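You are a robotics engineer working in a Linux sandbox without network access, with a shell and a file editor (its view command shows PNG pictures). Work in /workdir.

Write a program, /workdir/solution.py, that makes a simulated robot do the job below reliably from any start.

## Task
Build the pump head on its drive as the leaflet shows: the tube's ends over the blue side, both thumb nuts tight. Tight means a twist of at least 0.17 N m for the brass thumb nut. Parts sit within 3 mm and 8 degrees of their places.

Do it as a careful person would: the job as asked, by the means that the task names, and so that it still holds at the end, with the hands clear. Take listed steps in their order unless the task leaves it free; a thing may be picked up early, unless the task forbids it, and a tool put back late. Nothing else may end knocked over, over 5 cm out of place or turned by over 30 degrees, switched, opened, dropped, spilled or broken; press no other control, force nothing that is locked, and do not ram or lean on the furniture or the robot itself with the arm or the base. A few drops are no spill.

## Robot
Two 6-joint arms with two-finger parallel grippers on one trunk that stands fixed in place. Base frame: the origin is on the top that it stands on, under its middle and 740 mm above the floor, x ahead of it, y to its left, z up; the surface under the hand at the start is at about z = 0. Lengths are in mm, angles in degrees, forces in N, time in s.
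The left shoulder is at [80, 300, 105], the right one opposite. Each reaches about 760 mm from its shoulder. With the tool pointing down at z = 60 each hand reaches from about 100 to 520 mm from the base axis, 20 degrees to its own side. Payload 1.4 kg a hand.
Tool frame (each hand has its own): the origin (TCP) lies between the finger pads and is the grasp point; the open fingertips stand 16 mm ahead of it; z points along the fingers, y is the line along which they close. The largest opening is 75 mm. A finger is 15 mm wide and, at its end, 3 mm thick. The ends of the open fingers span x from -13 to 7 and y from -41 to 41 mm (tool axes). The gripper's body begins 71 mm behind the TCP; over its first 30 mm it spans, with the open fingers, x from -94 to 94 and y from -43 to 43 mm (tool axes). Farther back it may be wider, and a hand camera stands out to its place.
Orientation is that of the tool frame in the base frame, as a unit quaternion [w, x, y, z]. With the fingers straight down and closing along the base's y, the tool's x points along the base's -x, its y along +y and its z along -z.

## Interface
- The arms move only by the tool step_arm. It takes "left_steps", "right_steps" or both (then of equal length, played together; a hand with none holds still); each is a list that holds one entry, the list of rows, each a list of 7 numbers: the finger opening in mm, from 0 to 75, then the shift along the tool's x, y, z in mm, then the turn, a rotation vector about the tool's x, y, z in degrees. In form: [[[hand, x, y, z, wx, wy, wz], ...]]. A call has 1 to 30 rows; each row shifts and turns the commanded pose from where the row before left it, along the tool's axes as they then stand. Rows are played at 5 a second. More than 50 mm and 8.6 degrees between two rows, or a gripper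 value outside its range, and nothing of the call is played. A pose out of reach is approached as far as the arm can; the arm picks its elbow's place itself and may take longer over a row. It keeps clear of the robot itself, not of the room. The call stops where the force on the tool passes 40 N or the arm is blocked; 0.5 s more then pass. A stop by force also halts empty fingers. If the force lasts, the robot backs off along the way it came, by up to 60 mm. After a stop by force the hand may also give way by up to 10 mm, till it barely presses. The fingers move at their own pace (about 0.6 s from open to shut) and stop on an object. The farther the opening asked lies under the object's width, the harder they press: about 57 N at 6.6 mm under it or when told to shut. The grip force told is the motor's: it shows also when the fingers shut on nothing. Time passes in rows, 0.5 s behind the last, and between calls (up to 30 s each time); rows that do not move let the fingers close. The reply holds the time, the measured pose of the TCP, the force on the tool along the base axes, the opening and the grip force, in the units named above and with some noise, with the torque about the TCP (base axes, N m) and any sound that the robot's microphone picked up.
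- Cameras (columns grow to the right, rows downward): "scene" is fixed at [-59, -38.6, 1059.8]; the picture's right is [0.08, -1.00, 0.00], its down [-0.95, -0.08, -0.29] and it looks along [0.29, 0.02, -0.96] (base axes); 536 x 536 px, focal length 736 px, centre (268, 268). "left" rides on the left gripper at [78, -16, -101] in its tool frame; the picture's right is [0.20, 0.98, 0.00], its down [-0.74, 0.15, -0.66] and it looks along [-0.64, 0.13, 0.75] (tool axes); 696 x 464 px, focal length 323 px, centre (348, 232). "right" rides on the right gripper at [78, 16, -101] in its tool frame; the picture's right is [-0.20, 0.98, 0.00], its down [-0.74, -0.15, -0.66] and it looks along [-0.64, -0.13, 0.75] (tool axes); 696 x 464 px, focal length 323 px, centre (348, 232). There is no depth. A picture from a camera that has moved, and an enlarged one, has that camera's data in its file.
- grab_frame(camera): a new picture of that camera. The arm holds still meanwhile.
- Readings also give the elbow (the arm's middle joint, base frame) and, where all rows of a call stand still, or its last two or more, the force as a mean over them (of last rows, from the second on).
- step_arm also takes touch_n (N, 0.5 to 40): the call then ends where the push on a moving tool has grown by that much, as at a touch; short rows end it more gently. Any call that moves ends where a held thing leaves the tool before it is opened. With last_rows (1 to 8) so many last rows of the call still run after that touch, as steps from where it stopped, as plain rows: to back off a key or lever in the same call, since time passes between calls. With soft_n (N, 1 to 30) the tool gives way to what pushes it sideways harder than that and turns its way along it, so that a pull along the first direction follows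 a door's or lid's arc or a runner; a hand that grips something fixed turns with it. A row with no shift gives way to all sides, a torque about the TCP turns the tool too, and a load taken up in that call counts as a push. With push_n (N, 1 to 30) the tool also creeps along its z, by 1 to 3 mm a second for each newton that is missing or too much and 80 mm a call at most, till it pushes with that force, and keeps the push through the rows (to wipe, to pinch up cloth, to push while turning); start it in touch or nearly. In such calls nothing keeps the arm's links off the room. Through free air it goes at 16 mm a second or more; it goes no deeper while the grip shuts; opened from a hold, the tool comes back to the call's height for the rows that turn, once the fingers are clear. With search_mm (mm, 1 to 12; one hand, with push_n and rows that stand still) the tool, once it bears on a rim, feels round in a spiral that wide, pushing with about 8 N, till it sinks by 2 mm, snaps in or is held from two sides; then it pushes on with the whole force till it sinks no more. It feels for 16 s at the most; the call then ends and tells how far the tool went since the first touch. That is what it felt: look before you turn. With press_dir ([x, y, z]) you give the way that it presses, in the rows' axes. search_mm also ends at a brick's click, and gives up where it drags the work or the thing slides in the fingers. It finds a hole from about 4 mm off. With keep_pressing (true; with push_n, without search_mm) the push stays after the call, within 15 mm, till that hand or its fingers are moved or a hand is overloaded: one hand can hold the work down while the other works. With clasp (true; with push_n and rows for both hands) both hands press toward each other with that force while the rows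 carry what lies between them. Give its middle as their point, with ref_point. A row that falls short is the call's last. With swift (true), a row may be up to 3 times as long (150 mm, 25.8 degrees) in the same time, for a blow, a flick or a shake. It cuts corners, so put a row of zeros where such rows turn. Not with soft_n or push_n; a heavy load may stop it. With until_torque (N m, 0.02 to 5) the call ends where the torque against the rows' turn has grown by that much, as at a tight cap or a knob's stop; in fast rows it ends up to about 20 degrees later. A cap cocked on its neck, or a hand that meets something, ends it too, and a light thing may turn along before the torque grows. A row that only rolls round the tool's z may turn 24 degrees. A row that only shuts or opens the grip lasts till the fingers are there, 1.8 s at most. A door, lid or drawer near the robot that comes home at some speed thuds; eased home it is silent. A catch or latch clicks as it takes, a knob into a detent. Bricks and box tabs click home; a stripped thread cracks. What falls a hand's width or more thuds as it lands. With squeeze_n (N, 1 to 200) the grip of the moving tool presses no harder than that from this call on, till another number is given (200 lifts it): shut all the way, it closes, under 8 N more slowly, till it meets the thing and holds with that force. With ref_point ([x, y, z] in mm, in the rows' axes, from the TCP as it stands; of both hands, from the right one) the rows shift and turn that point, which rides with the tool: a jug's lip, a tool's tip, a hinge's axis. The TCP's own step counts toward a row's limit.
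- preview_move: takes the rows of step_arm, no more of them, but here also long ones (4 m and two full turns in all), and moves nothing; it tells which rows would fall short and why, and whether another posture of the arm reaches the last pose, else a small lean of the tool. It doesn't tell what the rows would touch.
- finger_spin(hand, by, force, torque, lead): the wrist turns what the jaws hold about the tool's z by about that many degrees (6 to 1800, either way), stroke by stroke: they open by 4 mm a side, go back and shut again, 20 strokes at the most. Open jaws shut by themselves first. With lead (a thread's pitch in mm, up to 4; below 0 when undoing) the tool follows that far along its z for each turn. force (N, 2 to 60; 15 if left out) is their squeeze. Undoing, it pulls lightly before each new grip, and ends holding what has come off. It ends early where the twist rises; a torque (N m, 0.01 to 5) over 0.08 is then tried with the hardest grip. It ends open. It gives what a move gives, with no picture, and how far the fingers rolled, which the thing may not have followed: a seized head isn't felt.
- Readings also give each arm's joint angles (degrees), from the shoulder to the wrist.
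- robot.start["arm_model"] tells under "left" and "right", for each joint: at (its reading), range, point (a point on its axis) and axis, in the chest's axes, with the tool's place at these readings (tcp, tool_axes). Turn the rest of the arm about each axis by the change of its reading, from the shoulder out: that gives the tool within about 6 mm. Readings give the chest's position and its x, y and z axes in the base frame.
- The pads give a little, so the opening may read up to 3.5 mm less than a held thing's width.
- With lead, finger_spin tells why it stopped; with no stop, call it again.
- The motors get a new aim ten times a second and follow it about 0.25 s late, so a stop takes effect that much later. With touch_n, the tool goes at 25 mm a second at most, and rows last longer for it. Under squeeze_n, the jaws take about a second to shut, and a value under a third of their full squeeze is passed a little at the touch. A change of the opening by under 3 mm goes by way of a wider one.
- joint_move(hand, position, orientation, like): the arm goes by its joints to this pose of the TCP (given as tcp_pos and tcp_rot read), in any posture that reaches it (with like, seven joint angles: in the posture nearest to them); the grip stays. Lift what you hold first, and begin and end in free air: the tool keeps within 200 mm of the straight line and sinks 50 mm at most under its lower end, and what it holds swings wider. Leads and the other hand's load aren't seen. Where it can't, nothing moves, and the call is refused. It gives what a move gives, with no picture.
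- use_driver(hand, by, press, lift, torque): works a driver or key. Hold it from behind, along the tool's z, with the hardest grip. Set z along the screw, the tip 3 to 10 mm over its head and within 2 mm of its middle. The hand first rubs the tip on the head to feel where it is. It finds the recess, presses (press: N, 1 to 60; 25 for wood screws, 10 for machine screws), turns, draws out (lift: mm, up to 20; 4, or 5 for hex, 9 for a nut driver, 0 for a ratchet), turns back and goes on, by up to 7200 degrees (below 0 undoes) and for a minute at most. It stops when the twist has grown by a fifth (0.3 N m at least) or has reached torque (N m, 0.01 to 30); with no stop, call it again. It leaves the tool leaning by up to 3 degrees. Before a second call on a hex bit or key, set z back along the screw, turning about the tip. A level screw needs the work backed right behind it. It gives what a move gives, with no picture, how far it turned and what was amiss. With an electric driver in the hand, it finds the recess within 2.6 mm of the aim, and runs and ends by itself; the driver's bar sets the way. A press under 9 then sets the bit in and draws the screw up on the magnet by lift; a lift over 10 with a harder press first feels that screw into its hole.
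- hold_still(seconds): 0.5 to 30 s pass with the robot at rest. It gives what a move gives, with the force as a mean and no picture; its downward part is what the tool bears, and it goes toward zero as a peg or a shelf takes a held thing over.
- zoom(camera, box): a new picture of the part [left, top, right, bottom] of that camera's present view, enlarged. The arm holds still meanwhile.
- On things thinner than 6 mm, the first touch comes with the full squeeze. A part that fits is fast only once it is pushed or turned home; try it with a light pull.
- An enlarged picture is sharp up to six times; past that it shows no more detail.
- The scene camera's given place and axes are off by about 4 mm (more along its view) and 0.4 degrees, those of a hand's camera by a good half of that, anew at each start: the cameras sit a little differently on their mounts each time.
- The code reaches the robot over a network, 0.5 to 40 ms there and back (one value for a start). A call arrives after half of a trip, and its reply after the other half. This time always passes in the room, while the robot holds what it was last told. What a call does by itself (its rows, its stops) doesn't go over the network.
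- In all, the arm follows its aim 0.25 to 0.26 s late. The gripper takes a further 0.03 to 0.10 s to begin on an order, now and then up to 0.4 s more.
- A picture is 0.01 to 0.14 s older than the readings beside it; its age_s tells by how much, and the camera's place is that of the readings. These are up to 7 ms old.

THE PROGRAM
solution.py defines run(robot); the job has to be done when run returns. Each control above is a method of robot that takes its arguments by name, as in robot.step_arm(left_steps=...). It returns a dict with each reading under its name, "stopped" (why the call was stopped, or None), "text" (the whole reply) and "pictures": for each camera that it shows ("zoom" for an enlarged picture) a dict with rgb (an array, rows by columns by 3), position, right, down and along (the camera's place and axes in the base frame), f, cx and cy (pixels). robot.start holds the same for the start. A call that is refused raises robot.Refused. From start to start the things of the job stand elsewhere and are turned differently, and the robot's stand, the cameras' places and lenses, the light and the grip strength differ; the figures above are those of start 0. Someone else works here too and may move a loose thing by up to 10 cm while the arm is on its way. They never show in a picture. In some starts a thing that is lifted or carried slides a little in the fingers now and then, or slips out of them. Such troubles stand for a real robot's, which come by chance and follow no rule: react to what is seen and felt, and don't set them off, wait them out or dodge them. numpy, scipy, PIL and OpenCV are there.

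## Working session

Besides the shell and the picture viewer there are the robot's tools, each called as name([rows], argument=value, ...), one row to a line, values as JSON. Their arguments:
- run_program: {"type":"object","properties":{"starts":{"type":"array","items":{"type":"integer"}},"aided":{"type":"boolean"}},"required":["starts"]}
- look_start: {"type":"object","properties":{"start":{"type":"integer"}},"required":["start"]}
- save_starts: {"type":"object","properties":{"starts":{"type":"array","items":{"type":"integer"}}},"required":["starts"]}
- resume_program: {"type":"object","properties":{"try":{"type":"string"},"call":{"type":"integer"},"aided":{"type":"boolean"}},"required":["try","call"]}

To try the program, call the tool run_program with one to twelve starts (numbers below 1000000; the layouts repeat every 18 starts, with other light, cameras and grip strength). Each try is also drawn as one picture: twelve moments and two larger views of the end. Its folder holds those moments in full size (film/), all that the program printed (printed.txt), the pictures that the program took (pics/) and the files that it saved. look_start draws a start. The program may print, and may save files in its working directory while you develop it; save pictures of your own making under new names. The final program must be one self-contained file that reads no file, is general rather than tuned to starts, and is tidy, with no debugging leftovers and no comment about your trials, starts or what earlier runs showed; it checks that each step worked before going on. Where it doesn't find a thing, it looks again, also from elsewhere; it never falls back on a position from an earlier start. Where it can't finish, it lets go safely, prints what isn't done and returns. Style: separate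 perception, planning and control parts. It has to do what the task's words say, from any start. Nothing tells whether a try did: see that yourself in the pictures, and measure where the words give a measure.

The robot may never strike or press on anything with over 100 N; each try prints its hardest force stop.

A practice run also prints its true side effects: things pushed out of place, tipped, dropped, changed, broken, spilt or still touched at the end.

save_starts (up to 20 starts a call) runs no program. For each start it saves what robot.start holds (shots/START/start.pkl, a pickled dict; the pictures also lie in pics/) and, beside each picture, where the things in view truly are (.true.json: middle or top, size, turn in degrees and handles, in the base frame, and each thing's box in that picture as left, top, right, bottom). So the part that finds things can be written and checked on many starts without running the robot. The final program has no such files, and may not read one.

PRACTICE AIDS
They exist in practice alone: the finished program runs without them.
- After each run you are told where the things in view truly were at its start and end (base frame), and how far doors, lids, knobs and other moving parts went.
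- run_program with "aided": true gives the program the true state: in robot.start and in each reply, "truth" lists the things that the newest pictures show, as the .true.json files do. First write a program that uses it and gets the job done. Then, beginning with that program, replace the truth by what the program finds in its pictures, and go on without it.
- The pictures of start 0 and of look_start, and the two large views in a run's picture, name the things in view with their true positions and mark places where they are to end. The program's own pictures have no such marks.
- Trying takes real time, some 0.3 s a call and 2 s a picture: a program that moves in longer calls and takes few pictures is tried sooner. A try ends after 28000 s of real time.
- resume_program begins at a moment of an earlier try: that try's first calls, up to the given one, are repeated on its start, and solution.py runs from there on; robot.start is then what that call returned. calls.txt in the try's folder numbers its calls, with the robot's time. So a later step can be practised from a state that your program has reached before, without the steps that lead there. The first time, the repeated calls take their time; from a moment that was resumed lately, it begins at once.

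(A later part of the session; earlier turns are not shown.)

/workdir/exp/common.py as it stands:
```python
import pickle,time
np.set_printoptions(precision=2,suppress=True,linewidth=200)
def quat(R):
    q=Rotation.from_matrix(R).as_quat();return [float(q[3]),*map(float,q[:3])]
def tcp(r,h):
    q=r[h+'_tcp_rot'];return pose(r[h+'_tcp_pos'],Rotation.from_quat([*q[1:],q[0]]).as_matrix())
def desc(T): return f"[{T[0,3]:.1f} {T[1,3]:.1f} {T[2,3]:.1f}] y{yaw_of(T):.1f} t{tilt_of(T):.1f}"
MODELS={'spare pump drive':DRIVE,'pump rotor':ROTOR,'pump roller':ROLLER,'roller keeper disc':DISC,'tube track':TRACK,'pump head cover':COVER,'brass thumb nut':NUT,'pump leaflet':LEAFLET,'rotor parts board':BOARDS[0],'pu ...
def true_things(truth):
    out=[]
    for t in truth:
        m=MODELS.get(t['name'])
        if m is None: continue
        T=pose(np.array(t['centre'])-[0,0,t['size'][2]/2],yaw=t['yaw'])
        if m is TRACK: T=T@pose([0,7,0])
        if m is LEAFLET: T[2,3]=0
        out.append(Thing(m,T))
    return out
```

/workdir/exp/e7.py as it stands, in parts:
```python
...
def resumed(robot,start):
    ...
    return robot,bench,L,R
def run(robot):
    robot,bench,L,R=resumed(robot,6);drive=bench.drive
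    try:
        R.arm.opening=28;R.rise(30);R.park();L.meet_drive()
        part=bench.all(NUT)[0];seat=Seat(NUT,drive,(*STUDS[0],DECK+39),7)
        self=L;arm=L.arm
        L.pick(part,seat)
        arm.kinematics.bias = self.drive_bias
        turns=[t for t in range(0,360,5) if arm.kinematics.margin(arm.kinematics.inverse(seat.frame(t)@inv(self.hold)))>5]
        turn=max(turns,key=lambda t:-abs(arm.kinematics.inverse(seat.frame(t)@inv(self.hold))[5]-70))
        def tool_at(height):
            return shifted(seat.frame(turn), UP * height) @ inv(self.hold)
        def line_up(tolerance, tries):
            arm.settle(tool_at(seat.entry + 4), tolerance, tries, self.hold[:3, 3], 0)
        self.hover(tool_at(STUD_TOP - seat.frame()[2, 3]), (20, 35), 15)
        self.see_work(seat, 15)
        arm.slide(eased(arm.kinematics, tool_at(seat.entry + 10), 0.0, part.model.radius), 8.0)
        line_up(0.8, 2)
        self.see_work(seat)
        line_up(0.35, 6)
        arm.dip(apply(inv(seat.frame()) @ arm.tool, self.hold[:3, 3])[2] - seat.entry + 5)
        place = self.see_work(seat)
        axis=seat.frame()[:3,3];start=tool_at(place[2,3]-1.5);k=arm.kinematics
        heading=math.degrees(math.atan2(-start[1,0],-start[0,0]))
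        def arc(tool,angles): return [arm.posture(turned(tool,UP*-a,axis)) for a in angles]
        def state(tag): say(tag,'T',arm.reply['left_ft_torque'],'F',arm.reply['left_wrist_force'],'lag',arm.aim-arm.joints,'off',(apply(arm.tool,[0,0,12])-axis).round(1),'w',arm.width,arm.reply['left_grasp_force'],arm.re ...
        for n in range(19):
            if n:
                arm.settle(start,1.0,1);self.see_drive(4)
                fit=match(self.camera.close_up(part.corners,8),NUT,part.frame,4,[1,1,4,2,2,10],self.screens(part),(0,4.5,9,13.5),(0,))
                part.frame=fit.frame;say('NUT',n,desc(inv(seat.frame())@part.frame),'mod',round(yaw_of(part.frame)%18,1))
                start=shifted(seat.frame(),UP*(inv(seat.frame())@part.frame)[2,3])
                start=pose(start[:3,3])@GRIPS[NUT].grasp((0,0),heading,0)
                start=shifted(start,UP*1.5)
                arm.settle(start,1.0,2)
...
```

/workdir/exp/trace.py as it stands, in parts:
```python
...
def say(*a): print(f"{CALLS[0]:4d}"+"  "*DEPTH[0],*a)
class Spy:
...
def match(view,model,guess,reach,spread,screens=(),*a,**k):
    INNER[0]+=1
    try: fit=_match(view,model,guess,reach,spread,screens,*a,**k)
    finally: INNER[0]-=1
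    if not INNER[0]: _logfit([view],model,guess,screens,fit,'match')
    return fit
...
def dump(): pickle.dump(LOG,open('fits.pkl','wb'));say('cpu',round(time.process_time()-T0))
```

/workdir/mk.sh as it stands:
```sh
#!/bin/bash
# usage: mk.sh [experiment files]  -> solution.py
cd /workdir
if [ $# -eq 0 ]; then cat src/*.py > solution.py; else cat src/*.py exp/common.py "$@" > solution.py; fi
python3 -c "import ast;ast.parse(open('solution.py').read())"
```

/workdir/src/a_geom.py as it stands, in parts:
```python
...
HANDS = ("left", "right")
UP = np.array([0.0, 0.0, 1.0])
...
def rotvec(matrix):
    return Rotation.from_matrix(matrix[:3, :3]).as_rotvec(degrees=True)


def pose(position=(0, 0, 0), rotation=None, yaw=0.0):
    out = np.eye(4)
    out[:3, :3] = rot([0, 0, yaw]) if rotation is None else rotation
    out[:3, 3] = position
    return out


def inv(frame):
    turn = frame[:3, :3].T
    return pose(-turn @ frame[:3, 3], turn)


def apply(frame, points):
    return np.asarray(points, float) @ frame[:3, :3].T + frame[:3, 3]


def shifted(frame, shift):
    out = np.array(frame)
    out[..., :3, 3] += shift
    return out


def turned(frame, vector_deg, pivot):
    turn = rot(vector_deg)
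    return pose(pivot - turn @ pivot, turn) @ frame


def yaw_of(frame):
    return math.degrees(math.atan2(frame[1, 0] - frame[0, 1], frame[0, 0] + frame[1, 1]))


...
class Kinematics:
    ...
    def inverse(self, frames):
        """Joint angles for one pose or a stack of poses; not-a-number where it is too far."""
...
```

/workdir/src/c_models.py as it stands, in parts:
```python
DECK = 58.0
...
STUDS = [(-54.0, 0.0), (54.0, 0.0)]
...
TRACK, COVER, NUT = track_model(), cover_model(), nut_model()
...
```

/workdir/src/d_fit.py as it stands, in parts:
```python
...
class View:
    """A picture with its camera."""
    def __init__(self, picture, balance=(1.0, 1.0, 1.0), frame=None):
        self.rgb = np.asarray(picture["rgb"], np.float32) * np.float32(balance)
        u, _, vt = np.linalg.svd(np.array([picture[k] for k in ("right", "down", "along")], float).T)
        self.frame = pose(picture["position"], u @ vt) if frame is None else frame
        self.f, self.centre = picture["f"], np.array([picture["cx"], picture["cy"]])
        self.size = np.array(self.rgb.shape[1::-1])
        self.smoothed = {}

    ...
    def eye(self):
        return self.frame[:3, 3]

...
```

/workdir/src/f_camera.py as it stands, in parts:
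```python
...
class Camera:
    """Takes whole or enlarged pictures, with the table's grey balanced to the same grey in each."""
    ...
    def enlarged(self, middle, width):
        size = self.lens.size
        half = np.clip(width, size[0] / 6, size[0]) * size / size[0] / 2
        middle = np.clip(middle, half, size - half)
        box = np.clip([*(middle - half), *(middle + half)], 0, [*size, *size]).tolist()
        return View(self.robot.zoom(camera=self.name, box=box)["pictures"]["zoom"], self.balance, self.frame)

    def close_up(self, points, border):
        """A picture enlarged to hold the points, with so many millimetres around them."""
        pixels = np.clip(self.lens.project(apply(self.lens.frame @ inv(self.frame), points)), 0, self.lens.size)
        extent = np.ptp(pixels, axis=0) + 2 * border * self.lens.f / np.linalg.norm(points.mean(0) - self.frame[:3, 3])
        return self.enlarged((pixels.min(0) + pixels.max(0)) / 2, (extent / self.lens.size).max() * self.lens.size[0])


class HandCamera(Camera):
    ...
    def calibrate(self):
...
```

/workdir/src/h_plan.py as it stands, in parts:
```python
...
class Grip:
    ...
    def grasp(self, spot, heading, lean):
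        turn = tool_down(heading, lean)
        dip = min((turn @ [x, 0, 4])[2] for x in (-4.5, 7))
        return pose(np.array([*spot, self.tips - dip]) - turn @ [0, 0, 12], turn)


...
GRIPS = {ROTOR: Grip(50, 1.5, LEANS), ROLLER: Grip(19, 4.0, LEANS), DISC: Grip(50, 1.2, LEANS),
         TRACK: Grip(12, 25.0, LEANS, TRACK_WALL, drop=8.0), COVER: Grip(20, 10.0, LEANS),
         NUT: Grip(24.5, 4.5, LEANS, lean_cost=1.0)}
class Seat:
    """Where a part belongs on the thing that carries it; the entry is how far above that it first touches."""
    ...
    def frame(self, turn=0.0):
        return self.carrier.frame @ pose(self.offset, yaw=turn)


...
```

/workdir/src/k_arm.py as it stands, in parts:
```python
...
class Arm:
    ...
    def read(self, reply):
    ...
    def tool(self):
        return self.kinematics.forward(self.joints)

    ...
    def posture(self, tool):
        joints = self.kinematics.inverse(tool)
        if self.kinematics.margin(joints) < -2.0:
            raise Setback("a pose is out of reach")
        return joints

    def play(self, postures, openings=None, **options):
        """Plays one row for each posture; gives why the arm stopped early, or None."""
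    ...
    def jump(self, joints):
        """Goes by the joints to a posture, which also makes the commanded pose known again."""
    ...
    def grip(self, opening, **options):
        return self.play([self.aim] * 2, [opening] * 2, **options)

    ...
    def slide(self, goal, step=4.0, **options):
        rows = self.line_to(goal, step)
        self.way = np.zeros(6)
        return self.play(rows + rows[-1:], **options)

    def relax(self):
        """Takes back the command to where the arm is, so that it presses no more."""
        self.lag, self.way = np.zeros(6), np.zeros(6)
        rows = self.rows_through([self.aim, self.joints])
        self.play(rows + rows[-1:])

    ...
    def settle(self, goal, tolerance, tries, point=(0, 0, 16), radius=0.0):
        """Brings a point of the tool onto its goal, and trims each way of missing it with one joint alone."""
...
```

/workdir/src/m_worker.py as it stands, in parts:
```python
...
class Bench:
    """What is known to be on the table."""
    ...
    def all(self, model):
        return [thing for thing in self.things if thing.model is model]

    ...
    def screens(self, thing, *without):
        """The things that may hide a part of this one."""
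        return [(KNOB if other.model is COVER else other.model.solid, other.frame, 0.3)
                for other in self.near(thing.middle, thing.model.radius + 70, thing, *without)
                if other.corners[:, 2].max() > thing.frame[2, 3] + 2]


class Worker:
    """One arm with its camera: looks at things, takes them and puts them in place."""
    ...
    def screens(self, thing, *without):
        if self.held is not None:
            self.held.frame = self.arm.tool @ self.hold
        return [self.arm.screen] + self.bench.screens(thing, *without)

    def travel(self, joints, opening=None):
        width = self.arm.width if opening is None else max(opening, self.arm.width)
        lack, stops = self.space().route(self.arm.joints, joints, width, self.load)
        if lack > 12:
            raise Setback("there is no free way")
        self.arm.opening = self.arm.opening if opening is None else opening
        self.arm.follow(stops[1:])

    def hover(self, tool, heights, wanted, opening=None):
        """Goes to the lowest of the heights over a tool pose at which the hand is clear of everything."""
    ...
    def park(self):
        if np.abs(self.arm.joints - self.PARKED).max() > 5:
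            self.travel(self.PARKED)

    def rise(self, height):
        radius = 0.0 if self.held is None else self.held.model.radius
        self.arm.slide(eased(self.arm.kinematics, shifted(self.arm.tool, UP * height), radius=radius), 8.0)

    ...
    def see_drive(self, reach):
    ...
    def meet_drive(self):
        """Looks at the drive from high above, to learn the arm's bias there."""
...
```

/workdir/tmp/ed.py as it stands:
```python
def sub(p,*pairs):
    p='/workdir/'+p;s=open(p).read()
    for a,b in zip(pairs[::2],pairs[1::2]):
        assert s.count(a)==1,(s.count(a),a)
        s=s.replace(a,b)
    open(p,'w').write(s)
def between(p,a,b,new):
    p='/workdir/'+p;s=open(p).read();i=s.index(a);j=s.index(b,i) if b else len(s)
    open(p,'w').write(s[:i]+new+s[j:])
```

```bash
cd /workdir; echo 256 > runs/016_start6/offset; grep -E "NUT|shut|  50 T| 100 T| 150 T|stopped|see_work|>>" runs/016_start6/printed.txt | cut -c1-170 | head -96
```

```text
  24 l see_work -> [-0.6 -1.4 29.9] y5.1 t0.1 lag [-0.1   0.44  0.09 -0.    0.   -0.09] F [0.1, 0.8, -0.7]
  30 l see_work -> [-0.3 -0.6 10.3] y5.2 t0.5 lag [ 0.23  0.22  0.27 -0.16  0.15  0.06] F [-0.4, 0.5, -1.0]
  39 l see_work -> [-0.4 -0.4 5.0] y5.1 t0.4 lag [ 0.25  1.46  0.06 -0.17 -0.07  0.15] F [-0.8, 3.6, 1.9]
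  39 shut T [-0.27, -0.26, -0.04] F [-0.8, 3.6, 1.9] lag [ 0.25  1.46  0.06 -0.17 -0.07  0.15] off [ 1.1  0.9 14.6] w 23.7 54.9 339.6
  40  50 T [0.26, 0.08, 0.06] F [0.2, -0.1, 1.6] lag [ 0.47  0.65 -0.23  0.09  0.06 -0.75] off [ 1.6  0.9 14.8] w 23.5 55.3 341.9
  41  100 T [-0.07, -0.1, 0.12] F [1.4, -0.4, 2.6] lag [ 0.6   0.23  0.37 -0.28  0.17 -0.46] off [ 1.8  0.1 15.5] w 23.5 54.9 344.1
  42  150 T [0.06, 0.05, 0.03] F [1.1, -0.1, 1.0] lag [ 0.38 -0.51  1.09 -0.79 -0.28 -0.41] off [ 2.  -0.5 16. ] w 23.5 55.3 346.4
  47 NUT 1 [-0.3 -0.3 4.8] y18.5 t0.4 mod 8.5
  48 shut T [-0.06, -0.04, 0.02] F [-0.7, 1.7, 0.5] lag [ 0.21 -0.06  0.41 -0.07  0.26  0.48] off [0.4 0.6 8.6] w 24.1 13.6 357.1
  49  50 T [0.04, -0.01, 0.06] F [-1.1, 2.4, -3.8] lag [ 0.21 -0.21 -1.1   0.95 -0.13 -0.65] off [0.2 0.9 9.2] w 23.9 12.2 359.2
  50  100 T [0.02, 0.0, 0.1] F [-0.5, 1.9, -5.9] lag [ 0.27 -1.01 -0.22  0.26 -0.22 -0.46] off [1.2 0.9 9.8] w 23.9 12.4 361.4
  51  150 T [-0.04, -0.08, 0.04] F [2.1, -1.5, -1.2] lag [ 0.57 -1.44  0.36 -0.04  0.22 -0.49] off [ 1.8  0.1 10.4] w 23.9 11.9 363.7
  56 NUT 2 [-0.3 -0.3 4.3] y36.6 t0.4 mod 8.6
  59 shut T [-0.05, -0.03, 0.03] F [-0.4, 0.3, 1.1] lag [ 0.22 -0.18  0.31 -0.09  0.19  0.36] off [0.1 0.2 9.6] w 23.9 13.4 377.6
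  60  50 T [0.02, -0.02, 0.07] F [-1.7, 0.9, -2.8] lag [ 0.42 -0.28 -0.75  0.5   0.21 -0.4 ] off [-0.   1.2 10.2] w 23.9 13.1 379.8
  61  100 T [0.01, -0.05, 0.03] F [-0.2, 0.2, -3.5] lag [ 0.45 -0.46 -0.42  0.44 -0.07 -0.49] off [ 1.3  1.2 10.7] w 23.9 13.3 381.9
  62  150 T [0.03, 0.04, 0.06] F [2.1, -2.1, -0.3] lag [ 0.64 -0.94  0.19  0.07  0.07 -0.23] off [ 2.4  0.7 11.3] w 23.9 13.0 384.3
  68 NUT 3 [-0.4 -0.4 3.9] y49.7 t0.3 mod 3.7
  70 shut T [-0.01, -0.03, 0.02] F [1.5, 0.0, 1.2] lag [ 0.29 -0.07  0.19  0.16  0.21  0.06] off [-0.3  0.1 12.4] w 23.8 15.2 398.5
  71  50 T [0.07, -0.01, 0.08] F [-2.5, 1.1, -0.4] lag [ 0.55 -0.12 -0.3  -0.01  0.33 -0.3 ] off [-0.   1.6 12.4] w 23.8 14.5 400.6
  72  100 T [0.0, -0.12, 0.04] F [-0.1, 0.4, 0.4] lag [ 0.58 -0.66  0.39 -0.47  0.08 -0.32] off [ 1.3  1.6 13. ] w 23.8 14.7 402.8
  73  150 T [-0.02, -0.09, 0.03] F [-0.1, -1.4, 2.8] lag [ 0.5  -0.98  0.75 -0.5  -0.18 -0.55] off [ 2.4  0.8 13.3] w 23.8 15.3 405.1
  79 NUT 4 [-0.4 -0.4 3.5] y44.7 t0.3 mod 16.7
  81 shut T [-0.04, -0.02, -0.02] F [0.7, 0.5, 1.3] lag [ 0.34 -0.42  0.46  0.14  0.25  0.38] off [ 0.5  0.4 11.6] w 23.8 13.9 418.9
  82  50 T [-0.13, 0.01, 0.06] F [-1.5, 1.7, -1.8] lag [ 0.34 -0.   -0.52  0.3   0.01 -0.67] off [ 0.2  1.2 11.3] w 23.8 14.1 421.1
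  83  100 T [0.03, -0.17, 0.06] F [-1.0, 0.9, 0.2] lag [ 0.61 -0.41  0.01 -0.03  0.19 -0.5 ] off [ 1.1  1.2 11.9] w 23.8 14.5 423.2
  84  150 T [-0.02, -0.01, 0.04] F [0.6, -1.3, 2.1] lag [ 0.36 -1.05  0.65 -0.39 -0.24 -0.58] off [ 2.1  0.5 12.3] w 23.9 14.1 425.6
  90 NUT 5 [-0.4 -0.3 3.2] y56.9 t0.3 mod 10.9
  93 shut T [-0.03, 0.0, 0.03] F [0.2, -0.2, 0.8] lag [ 0.31 -0.46  0.23  0.31  0.09  0.07] off [-0.1  0.1 10.5] w 23.9 13.9 440.9
  94  50 T [-0.02, -0.03, 0.06] F [-1.9, 1.1, -1.4] lag [ 0.46 -0.13 -0.51  0.22  0.32 -0.44] off [-0.3  1.2 10.7] w 23.9 13.7 443.1
  95  100 T [0.03, -0.09, 0.06] F [-0.8, 0.5, -0.8] lag [ 0.64 -0.62  0.07 -0.16  0.15 -0.51] off [ 1.1  1.6 11.1] w 23.9 14.3 445.2
  96  150 T [-0.01, -0.11, 0.06] F [1.6, -1.3, -0.4] lag [ 0.73 -1.26  0.82 -0.54  0.07 -0.41] off [ 2.7  0.9 11.6] w 23.9 14.6 447.6
 102 NUT 6 [-0.5 -0.4 2.7] y51.2 t0.4 mod 5.2
 103 shut T [-0.06, 0.0, 0.0] F [0.0, 0.9, 2.2] lag [ 0.2  -0.15  0.27  0.37  0.24 -0.  ] off [-0.7 -0.3 11.2] w 23.9 14.5 459.8
 104  50 T [-0.11, 0.02, 0.09] F [-2.4, 2.7, -1.1] lag [ 0.43 -0.26 -0.22 -0.13  0.18 -0.42] off [-0.2  1.6 11. ] w 23.9 14.4 461.9
 105  100 T [0.0, -0.13, 0.05] F [-0.9, -1.1, 0.1] lag [ 0.71 -0.4   0.03 -0.18  0.13 -0.52] off [ 1.2  2.1 11.3] w 23.9 13.7 464.1
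 106  150 T [0.01, -0.02, 0.03] F [0.3, -0.6, 2.5] lag [ 0.63 -1.33  0.99 -0.8  -0.22 -0.59] off [ 2.8  1.5 11.9] w 23.9 13.6 466.4
 112 NUT 7 [-0.4 -0.3 2.3] y63.3 t0.5 mod 17.3
 113 shut T [-0.12, -0.01, -0.01] F [1.2, -0.3, 1.8] lag [ 0.41 -0.25  0.26  0.49  0.36  0.33] off [ 0.1  0.5 11.1] w 23.9 14.2 478.9
 114  50 T [-0.04, -0.02, 0.05] F [-1.9, 1.7, 0.4] lag [ 0.44 -0.44  0.17 -0.36  0.26 -0.28] off [ 0.2  1.  11.5] w 23.9 13.9 481.0
 115  100 T [0.01, -0.13, 0.06] F [0.5, -0.6, -0.2] lag [ 0.56 -0.52  0.45 -0.44  0.16 -0.28] off [ 1.3  1.  12.2] w 23.9 14.4 483.2
 116  150 T [0.07, 0.0, 0.06] F [1.0, -1.7, 3.1] lag [ 0.78 -1.01  0.95 -0.63  0.17 -0.3 ] off [ 2.7  0.7 12.3] w 23.9 14.3 485.5
 122 NUT 8 [-0.4 -0.3 1.9] y75.3 t0.4 mod 11.3
 125 shut T [-0.07, 0.04, -0.01] F [0.6, 0.9, 0.4] lag [ 0.33 -0.29  0.16  0.66  0.12  0.09] off [ 0.1  0.2 10. ] w 23.9 13.7 500.8
 126  50 T [0.07, -0.06, 0.04] F [-2.6, 1.8, 0.2] lag [ 0.51 -0.13 -0.38  0.2   0.31 -0.46] off [0.3 1.  9.9] w 23.9 13.3 503.0
 127  100 T [0.03, -0.15, 0.07] F [0.5, 0.2, 0.0] lag [ 0.75 -0.46  0.11 -0.05  0.36 -0.44] off [ 1.4  1.1 10.5] w 23.9 13.5 505.1
 128  150 T [-0.07, -0.08, 0.03] F [-0.9, -0.3, 2.3] lag [ 0.63 -1.41  1.05 -0.7   0.01 -0.7 ] off [ 2.5  0.5 10.8] w 23.9 13.8 507.5
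 134 NUT 9 [-0.3 -0.3 1.5] y87.3 t0.3 mod 5.3
 136 shut T [-0.07, 0.04, -0.03] F [1.6, 1.6, 0.9] lag [ 0.46 -0.38  0.26  0.57  0.19  0.44] off [-0.2 -0.1 10.7] w 23.9 14.2 521.4
 137  50 T [0.14, -0.05, 0.04] F [-1.5, 0.5, 1.2] lag [ 0.61  0.1  -0.35  0.17  0.55 -0.24] off [ 0.1  0.9 10.7] w 23.9 14.2 523.5
 138  100 T [0.02, -0.11, 0.05] F [0.4, -0.7, 1.0] lag [ 0.68 -0.42  0.34 -0.32  0.25 -0.53] off [ 1.3  1.2 11.3] w 23.9 14.2 525.7
 139  150 T [0.01, -0.01, 0.04] F [-0.1, -1.3, 3.9] lag [ 0.71 -0.86  0.85 -0.49 -0.04 -0.5 ] off [ 3.   0.8 11.8] w 23.9 14.2 528.0
 145 NUT 10 [-0.3 -0.3 1.1] y99.4 t0.4 mod 17.4
 146 shut T [-0.06, 0.02, 0.01] F [0.0, 0.7, 1.4] lag [ 0.21 -0.57  0.29  0.67  0.16  0.26] off [0.2 0.6 8.6] w 23.9 13.3 540.2
 147  50 T [0.09, 0.05, 0.07] F [0.8, -0.2, 2.6] lag [ 0.48 -0.29 -0.24  0.07  0.13 -0.38] off [0.6 1.3 9. ] w 23.9 13.3 542.4
 148  100 T [0.01, -0.16, 0.04] F [-1.5, -0.4, 0.3] lag [ 0.7  -0.49  0.04 -0.04  0.24 -0.28] off [1.5 1.4 9.2] w 23.9 12.2 544.5
 149  150 T [0.0, -0.09, 0.05] F [-0.7, -0.3, 2.4] lag [ 0.7  -1.22  0.82 -0.56  0.1  -0.26] off [2.5 0.8 9.7] w 23.9 12.5 546.9
 155 NUT 11 [-0.4 -0.3 0.7] y111.2 t0.4 mod 11.2
 156 shut T [0.04, 0.01, 0.0] F [1.2, -0.5, 1.0] lag [ 0.24 -0.61  0.22  0.68  0.08  0.27] off [0.  0.2 6.8] w 23.9 13.6 559.0
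 157  50 T [-0.07, -0.02, 0.01] F [-2.5, 2.5, -2.9] lag [ 0.47 -0.49 -0.5   0.37  0.35 -0.47] off [0.1 0.7 6.7] w 23.9 13.7 561.2
 158  100 T [-0.02, -0.07, 0.06] F [0.3, 0.4, 0.5] lag [ 0.59 -0.69 -0.13  0.24  0.13 -0.5 ] off [1.5 0.9 7.2] w 23.9 14.1 563.3
 159  150 T [0.02, 0.03, 0.05] F [1.0, -1.1, 1.0] lag [ 0.5  -1.39  0.6  -0.2  -0.02 -0.73] off [2.2 0.1 7.7] w 23.9 13.8 565.7
 165 NUT 12 [-0.4 -0.5 0.1] y105.6 t0.3 mod 5.6
 167 shut T [0.05, 0.01, 0.04] F [0.7, 1.1, 0.7] lag [ 0.34 -0.6   0.19  0.67  0.11  0.38] off [-0.6  0.2  7.1] w 23.9 14.0 579.4
 168  50 T [0.03, -0.06, 0.02] F [-2.3, 2.1, 0.3] lag [ 0.45 -0.45 -0.32  0.14  0.36 -0.68] off [-0.1  0.5  7.1] w 23.9 13.5 581.6
 169  100 T [0.03, -0.1, 0.05] F [-1.2, 0.1, 0.0] lag [ 0.7  -0.61  0.04 -0.02  0.41 -0.48] off [1.  0.9 7.8] w 23.9 14.4 583.7
 170  150 T [-0.05, -0.12, 0.02] F [-1.1, -0.4, 2.9] lag [ 0.78 -1.4   0.87 -0.52  0.49 -0.38] off [1.9 0.1 8. ] w 23.9 14.1 586.1
 176 NUT 13 [-0.2 -0.4 -0.2] y117.5 t0.4 mod 17.5
 179 shut T [-0.03, -0.01, 0.0] F [1.3, -0.3, 1.9] lag [ 0.46 -0.76  0.54  0.85  0.18  0.37] off [-0.7 -0.3  8.8] w 23.9 14.4 601.5
 180  50 T [-0.01, -0.02, 0.08] F [-1.1, 2.1, -0.1] lag [ 0.59 -0.25 -0.11 -0.26  0.54 -0.44] off [-0.5  1.2  8.9] w 23.9 14.1 603.7
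 181  100 T [-0.05, -0.04, 0.05] F [-1.5, 1.4, 0.4] lag [ 0.68 -0.43  0.17 -0.4   0.12 -0.34] off [1.  2.3 9. ] w 23.9 14.2 605.9
 182  150 T [0.0, -0.01, 0.06] F [0.3, -1.0, 4.7] lag [ 0.72 -0.92  0.69 -0.47 -0.15 -0.2 ] off [3.2 1.4 9.3] w 23.9 13.4 608.2
 188 NUT 14 [-0.4 -0.4 -0.6] y129.1 t0.4 mod 11.1
 190 shut T [0.1, -0.02, -0.02] F [0.3, -1.0, 1.5] lag [ 0.38 -0.69  0.22  1.    0.05  0.28] off [-0.5 -0.2  6.2] w 23.9 13.0 622.0
 191  50 T [0.02, -0.02, 0.09] F [-1.7, 1.9, 0.9] lag [ 0.62 -0.16 -0.77  0.37  0.51 -0.57] off [-0.6  1.5  5.9] w 23.9 13.4 624.1
 192  100 T [0.06, -0.15, 0.1] F [-1.8, 1.1, -0.2] lag [ 0.89 -1.09  0.32 -0.25  0.3  -1.15] off [1.6 1.3 6.4] w 24.2 15.1 626.3
 193  150 T [0.08, -0.11, 0.15] F [-3.2, -3.1, 3.8] lag [ 0.43 -1.2   0.99  0.65  1.96 -0.8 ] off [-0.3 -8.1  7.2] w 23.5 12.0 628.6
 199 NUT 15 [-0.4 -0.4 -0.8] y126.8 t0.3 mod 8.8
 200 shut T [-0.07, 0.0, 0.01] F [0.0, 0.8, 1.6] lag [ 0.4  -0.66  0.14  1.25  0.29  0.39] off [-0.8 -0.3  5.8] w 23.9 10.6 641.0
 201  50 T [0.04, -0.03, 0.13] F [-0.4, 1.5, -0.7] lag [ 0.7  -0.48 -0.24  0.72 -0.07 -0.84] off [3.7 0.1 5.9] w 24.3 11.8 643.2
 202  100 T [0.04, -0.08, 0.1] F [-1.6, -1.2, 1.7] lag [ 0.59 -0.91  0.32  1.04  0.34 -1.18] off [ 4.1 -4.1  5.9] w 24.1 10.6 645.3
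 203  150 T [0.02, 0.03, 0.03] F [-1.1, -3.2, -0.5] lag [ 0.   -1.16  1.06  1.49  3.9  -0.8 ] off [ -4.7 -16.    6.2] w 4.7 0.2 647.7
 209 NUT 16 [-0.4 -0.4 -1.0] y122.9 t0.3 mod 4.9
 210 shut T [-0.05, -0.06, -0.02] F [-0.3, 1.4, 1.6] lag [ 0.42 -0.88  0.22  1.    0.27  0.22] off [-0.3  0.   4.5] w 24.1 10.4 660.1
 211  50 T [0.04, -0.01, 0.1] F [-2.7, 1.9, -1.9] lag [ 0.63 -0.5  -0.46  0.87 -0.15 -0.98] off [3.3 0.2 4.7] w 24.4 12.1 662.2
 212  100 T [0.04, -0.13, 0.16] F [0.0, -2.0, 1.0] lag [ 0.75 -0.94  0.16  1.31  0.56 -0.85] off [ 4.5 -4.3  4.8] w 23.9 10.0 664.4
 213  150 T [-0.02, 0.0, 0.07] F [-3.7, -1.3, -0.2] lag [-0.23 -1.13  0.88  1.59  3.55 -0.59] off [ -4.7 -15.8   5.6] w 6.2 0.7 666.9
 219 NUT 17 [-0.4 -0.4 -0.8] y120.6 t0.3 mod 2.6
 221 shut T [0.06, 0.05, -0.05] F [0.2, 0.8, 0.5] lag [ 0.56 -0.83  0.42  0.96  0.12  0.3 ] off [-0.6 -0.3  5.6] w 24.1 13.0 680.7
 222  50 T [-0.03, 0.01, 0.15] F [-1.8, 3.1, -1.3] lag [ 0.68 -0.66 -0.17  0.52 -0.08 -1.07] off [3.2 0.3 5.5] w 24.2 14.6 682.8
 223  100 T [-0.05, -0.01, 0.02] F [-1.7, -0.4, 0.4] lag [ 0.5  -0.97  0.6   1.74  0.8  -0.32] off [ 6.  -8.4  6.1] w 22.8 6.9 685.0
 224 !! stopped step_arm stopped in row 9 (left hand): the held thing left the tool; the commanded pose is now the measured one
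 230 NUT 18 [-0.7 -0.6 -0.4] y120.5 t0.4 mod 2.5
 232 shut T [0.1, 0.09, -0.06] F [0.8, -0.4, 1.2] lag [ 0.23  0.17  0.25 -0.41 -0.59  0.05] off [0.2 0.2 7.8] w 24.1 13.9 701.3
 233  50 T [0.0, -0.01, 0.12] F [0.2, 1.5, -1.0] lag [ 0.42  0.09 -0.29  0.31 -0.49 -1.4 ] off [2.1 1.2 8.5] w 24.2 15.6 703.5
 234  100 T [0.01, -0.08, 0.17] F [-1.6, 0.5, -1.3] lag [ 0.44 -0.12  0.1   0.39 -0.32 -1.71] off [ 2.4 -0.4  9.3] w 23.8 13.0 705.6
```

```bash
cd /workdir; tail -1 runs/016_start6/calls.txt; python3 - <<'E'
s=open('exp/e7.py').read()
head=s[:s.index('def run(robot):')]
open('exp/resumed.py','w').write(head)
open('exp/e8.py','w').write('''
def run(robot):
    robot,bench,L,R=resumed(robot,6);drive=bench.drive
    try:
        self=L;arm=L.arm;arm.opening=45.0
        part=bench.all(NUT)[0];seat=Seat(NUT,drive,(*STUDS[0],DECK+39),7);part.frame=seat.frame();part.mounted=True
        L.rise(30);L.meet_drive()
        axis=seat.frame()[:3,3]
        heading=max(range(0,360,5),key=lambda h:-abs(np.nan_to_num(arm.kinematics.inverse(pose(axis)@GRIPS[NUT].grasp((0,0),h,0))[5],nan=999)-20))
        start=shifted(pose(axis)@GRIPS[NUT].grasp((0,0),heading,0),UP*1.5)
        self.hover(start,(30,),5,45.0);self.see_drive(10)
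        def look():
            self.see_drive(4)
            fit=match(self.camera.close_up(part.corners,8),NUT,part.frame,4,[1,1,4,2,2,10],self.screens(part),(0,4.5,9,13.5),(0,))
            part.frame=fit.frame;say('NUT',desc(inv(seat.frame())@part.frame),'mod',round(yaw_of(part.frame)%18,1))
        def state(tag): say(tag,'T',arm.reply['left_ft_torque'],'F',arm.reply['left_wrist_force'],'lag',arm.aim-arm.joints,'off',(apply(arm.tool,[0,0,12])-axis).round(1),'yaw %.1f'%rotvec(arm.tool@inv(start))[2],'w',arm.width,arm.reply['left_grasp_force'])
        arm.slide(start);arm.settle(start,1.0,1);look();arm.settle(start,1.0,2)
        arm.play([arm.aim]*4,[0]*4,squeeze_n=200);state('shut')
        lag=arm.lag
        for a in range(2,31,2):
            q=arm.posture(turned(start,UP*-a,axis))+lag
            if arm.play([q]*2): break
            state(f' {a}')
        arm.relax();arm.grip(45.0);arm.slide(start);look()
    except Setback as e: print('END',e)
    finally: dump()
''')
E
./mk.sh exp/trace.py exp/resumed.py exp/e8.py
```

```text
493 713.7 s step_arm
```

resume_program(try="016_start6", call=493, aided=true)

```text
start 6: the program ran to its end; ended at 751 s after 36 calls; force stops 0; side effects: none; picture: runs/017_start6/film.png
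truly, at the start (base frame, mm): spare pump drive middle [169.0, 106.0, 53.0], turned -172.0 degrees; pump rotor middle [474.0, 327.0, 16.0], turned -71.0 degrees; pump roller middle [205.0, 213.0, 8.0], turned 141.0 degrees; pump roller middle [450.0, 250.0, 8.0], turned -178.0 degrees; pump roller middle [443.0, 99.0, 8.0], turned 34.0 degrees; roller keeper disc middle [351.0, 281.0, 18.0], turned -117.0 degrees; tube track middle [299.0, -230.0, 23.0], turned 175.0 degrees; pump head cover middle [211.0, -355.0, 12.0], turned -159.0 degrees; brass thumb nut middle [333.0, 172.0, 8.0], turned 130.0 degrees; brass thumb nut middle [364.0, 70.0, 8.0], turned -145.0 degrees; rotor parts board middle [325.0, 332.0, 8.0], turned -97.0 degrees; pump housing board middle [323.0, -196.0, 8.0], turned -93.0 degrees; white spill cloth middle [339.0, 558.0, 18.0], its own corners [[412.0, 577.0, 3.0], [294.0, 517.0, 3.0], [215.0, 623.0, 3.0], [455.0, 621.0, 3.0]], 45% lying open; yellow spill cloth middle [526.0, 534.0, 21.0], its own corners [[548.0, 569.0, 3.0], [513.0, 638.0, 14.0], [442.0, 504.0, 3.0], [577.0, 412.0, 3.0]], 36% lying open; pump leaflet middle [619.0, 97.0, 133.0], turned -89.0 degrees
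truly, at the end (base frame, mm): spare pump drive middle [169.0, 106.0, 53.0], turned -172.0 degrees; pump rotor middle [169.0, 107.0, 74.0], turned -52.0 degrees; roller keeper disc middle [168.0, 107.0, 86.0], turned -172.0 degrees; tube track middle [168.0, 113.0, 75.0], turned -172.0 degrees; pump head cover middle [169.0, 106.0, 104.0], turned 8.0 degrees; brass thumb nut middle [222.0, 114.0, 104.0], turned 146.0 degrees; rotor parts board middle [325.0, 332.0, 8.0], turned -97.0 degrees; pump housing board middle [323.0, -196.0, 8.0], turned -93.0 degrees; pump leaflet middle [620.0, 97.0, 133.0], turned -90.0 degrees
UT [-0.4 0.2 -0.7] y12.0 t0.4 mod 2.0
  15 l settle -> miss [-0.54  0.14 -2.57] rot [0.29 0.19 0.16]
  16 shut T [0.01, 0.06, -0.04] F [1.1, -0.4, 1.8] lag [0.23 0.4  0.29 0.05 0.4  0.07] off [-0.7 -0.5  7.1] yaw 0.1 w 23.7 55.0
  17  2 T [-0.13, 0.09, 0.17] F [-1.2, 0.9, -0.6] lag [ 0.4   0.27 -0.21  0.24  0.39 -1.49] off [-1.1 -0.3  7.2] yaw -0.3 w 23.7 54.9
  18  4 T [0.08, 0.14, 0.24] F [-0.7, 1.1, -1.8] lag [ 0.49  0.14 -0.09  0.08  0.35 -1.98] off [-1.1 -0.2  7.2] yaw -1.7 w 23.7 55.4
  19  6 T [0.1, 0.1, 0.27] F [0.0, 1.0, -2.1] lag [ 0.54  0.28 -0.21  0.2   0.39 -2.15] off [-1.1 -0.2  7.3] yaw -3.5 w 23.7 54.4
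  20  8 T [-0.02, 0.06, 0.28] F [-0.4, 1.6, -2.5] lag [ 0.52  0.31 -0.23  0.21  0.24 -2.62] off [-1.1 -0.2  7.3] yaw -5.1 w 23.7 55.0
  21  10 T [0.03, 0.1, 0.35] F [-0.4, 1.3, -1.5] lag [ 0.48  0.36 -0.25  0.27  0.18 -2.52] off [-1.  -0.2  7.3] yaw -7.2 w 23.7 55.5
  22  12 T [0.1, 0.03, 0.3] F [1.0, 1.4, -0.6] lag [ 0.51  0.41 -0.31  0.37  0.13 -2.92] off [-0.9 -0.3  7.3] yaw -8.8 w 23.7 55.0
  23  14 T [0.07, 0.04, 0.38] F [-0.5, 0.3, -0.6] lag [ 0.63  0.47 -0.33  0.38  0.23 -3.1 ] off [-0.9 -0.2  7.4] yaw -10.5 w 23.7 55.1
  24  16 T [0.01, 0.03, 0.43] F [-1.5, 1.8, -0.7] lag [ 0.6   0.53 -0.38  0.44  0.18 -3.11] off [-0.9 -0.2  7.4] yaw -12.5 w 23.7 55.5
  25  18 T [0.03, -0.04, 0.32] F [0.8, 1.4, -1.0] lag [ 0.44  0.34 -0.18  0.32 -0.02 -2.95] off [-0.7 -0.3  7.5] yaw -14.8 w 23.5 55.5
  26  20 T [0.07, -0.01, 0.32] F [0.2, 1.0, -0.9] lag [ 0.55  0.2  -0.02  0.22  0.14 -2.58] off [-0.4 -0.3  7.6] yaw -17.1 w 23.4 55.4
  27  22 T [0.05, -0.16, 0.34] F [-0.5, 0.8, 0.2] lag [ 0.52  0.24 -0.05  0.35  0.19 -2.29] off [-0.2 -0.6  7.5] yaw -19.4 w 23.1 54.9
  28  24 T [0.01, 0.03, 0.35] F [-0.2, 0.2, -1.4] lag [ 0.51  0.21 -0.01  0.38  0.04 -2.81] off [ 0.  -0.8  7.6] yaw -20.9 w 23.1 54.8
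  29  26 T [0.15, 0.14, 0.45] F [0.9, -1.0, 0.6] lag [ 0.58  0.24  0.04  0.45  0.1  -3.1 ] off [ 0.2 -1.2  7.8] yaw -22.5 w 23.1 55.1
  30  28 T [0.16, 0.03, 0.43] F [0.1, 0.3, -2.0] lag [ 0.7   0.24  0.02  0.49  0.21 -3.45] off [ 0.2 -1.3  7.7] yaw -24.0 w 23.1 54.7
  31  30 T [0.11, 0.04, 0.49] F [0.9, -0.9, 1.9] lag [ 0.75  0.23  0.04  0.5   0.33 -3.35] off [ 0.1 -1.4  7.7] yaw -26.1 w 23.1 55.6
  35   refine drive s0.83 n262 pic35 moved [-0.3 -0.2  0.3  0.2  0.2  0.2]
  35 l register -> bias [ 0.49  0.77 -0.46  0.35  1.41  1.8 ]
  36   match nut s0.92 n151 pic36 moved [-0.2  0.3 -0.4  0.  -0.2  1.8]
  36 NUT [-0.6 0.5 -1.1] y13.8 t0.4 mod 3.8
  36 cpu 2
```

```bash
cd /workdir
python3 - <<'E'
exec(open('tmp/ed.py').read())
sub('src/f_camera.py','''    def close_up(self''','''    def mosaic(self, times):
        """The whole picture, put together from so many enlarged ones each way."""
        size = self.lens.size
        picture = dict(rgb=np.zeros((*size[::-1] * times, 3), np.float32), f=self.lens.f * times)
        picture["cx"], picture["cy"] = centre = self.lens.centre * times
        for corner in np.ndindex(times, times):
            tile = self.enlarged((np.array(corner) + 0.5) * size / times, size[0] / times + 2)
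            scale = picture["f"] / tile.f
            warp = np.column_stack([np.eye(2) * scale, centre - 0.5 - (tile.centre - 0.5) * scale - corner * size])
            (x, y), (w, h) = corner * size, size
            picture["rgb"][y:y + h, x:x + w] = cv2.warpAffine(tile.rgb, warp, (w, h), flags=cv2.INTER_CUBIC,
                                                              borderMode=cv2.BORDER_REPLICATE)
        return View(picture, frame=self.frame)

    def close_up(self''')
sub('src/d_fit.py','''        u, _, vt = np.linalg.svd(np.array([picture[k] for k in ("right", "down", "along")], float).T)
        self.frame = pose(picture["position"], u @ vt) if frame is None else frame
''','''        if frame is None:
            u, _, vt = np.linalg.svd(np.array([picture[k] for k in ("right", "down", "along")], float).T)
            frame = pose(picture["position"], u @ vt)
        self.frame = frame
''')
E
cat > exp/e9.py <<'E'
def run(robot):
    truth=[robot.start['truth']];shots=[]
    robot=Spy(robot)
    bench=Bench()
    L,R=W=[Worker(robot,h,bench) for h in HANDS];L.other,R.other=R,L
    scene=Camera(robot,'scene')
    def keep(name,view,cam):
        shots.append(dict(name=name,jpg=cv2.imencode('.png',np.clip(view.rgb/cam.balance,0,255).round().astype(np.uint8))[1].tobytes(),balance=cam.balance,frame=view.frame,f=view.f,centre=view.centre,joints=[w.arm.joints for w in W],time=L.arm.reply['time']))
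    import io,contextlib
    with contextlib.redirect_stdout(io.StringIO()):
        for w in W: w.arm.jump(w.PARKED)
        keep('scene',scene.mosaic(3),scene)
        out=[]
        for w in W:
            m0=w.camera.mount;w.camera.calibrate();out.append(f"{w.camera.mount_score:.2f} {(w.camera.mount-m0)[:3,3]}")
            keep(w.arm.hand+'0',w.camera.mosaic(2),w.camera)
            w.travel(w.PARKED+[68,0,0,0,0,0])
            keep(w.arm.hand+'1',w.camera.mosaic(2),w.camera)
            w.park()
    print(out)
    pickle.dump(dict(shots=shots,truth=truth,start={k:v for k,v in robot.start.items() if k!='pictures'}),open('survey.pkl','wb'))
E
./mk.sh exp/trace.py exp/e9.py
```

```text
(no output)
```

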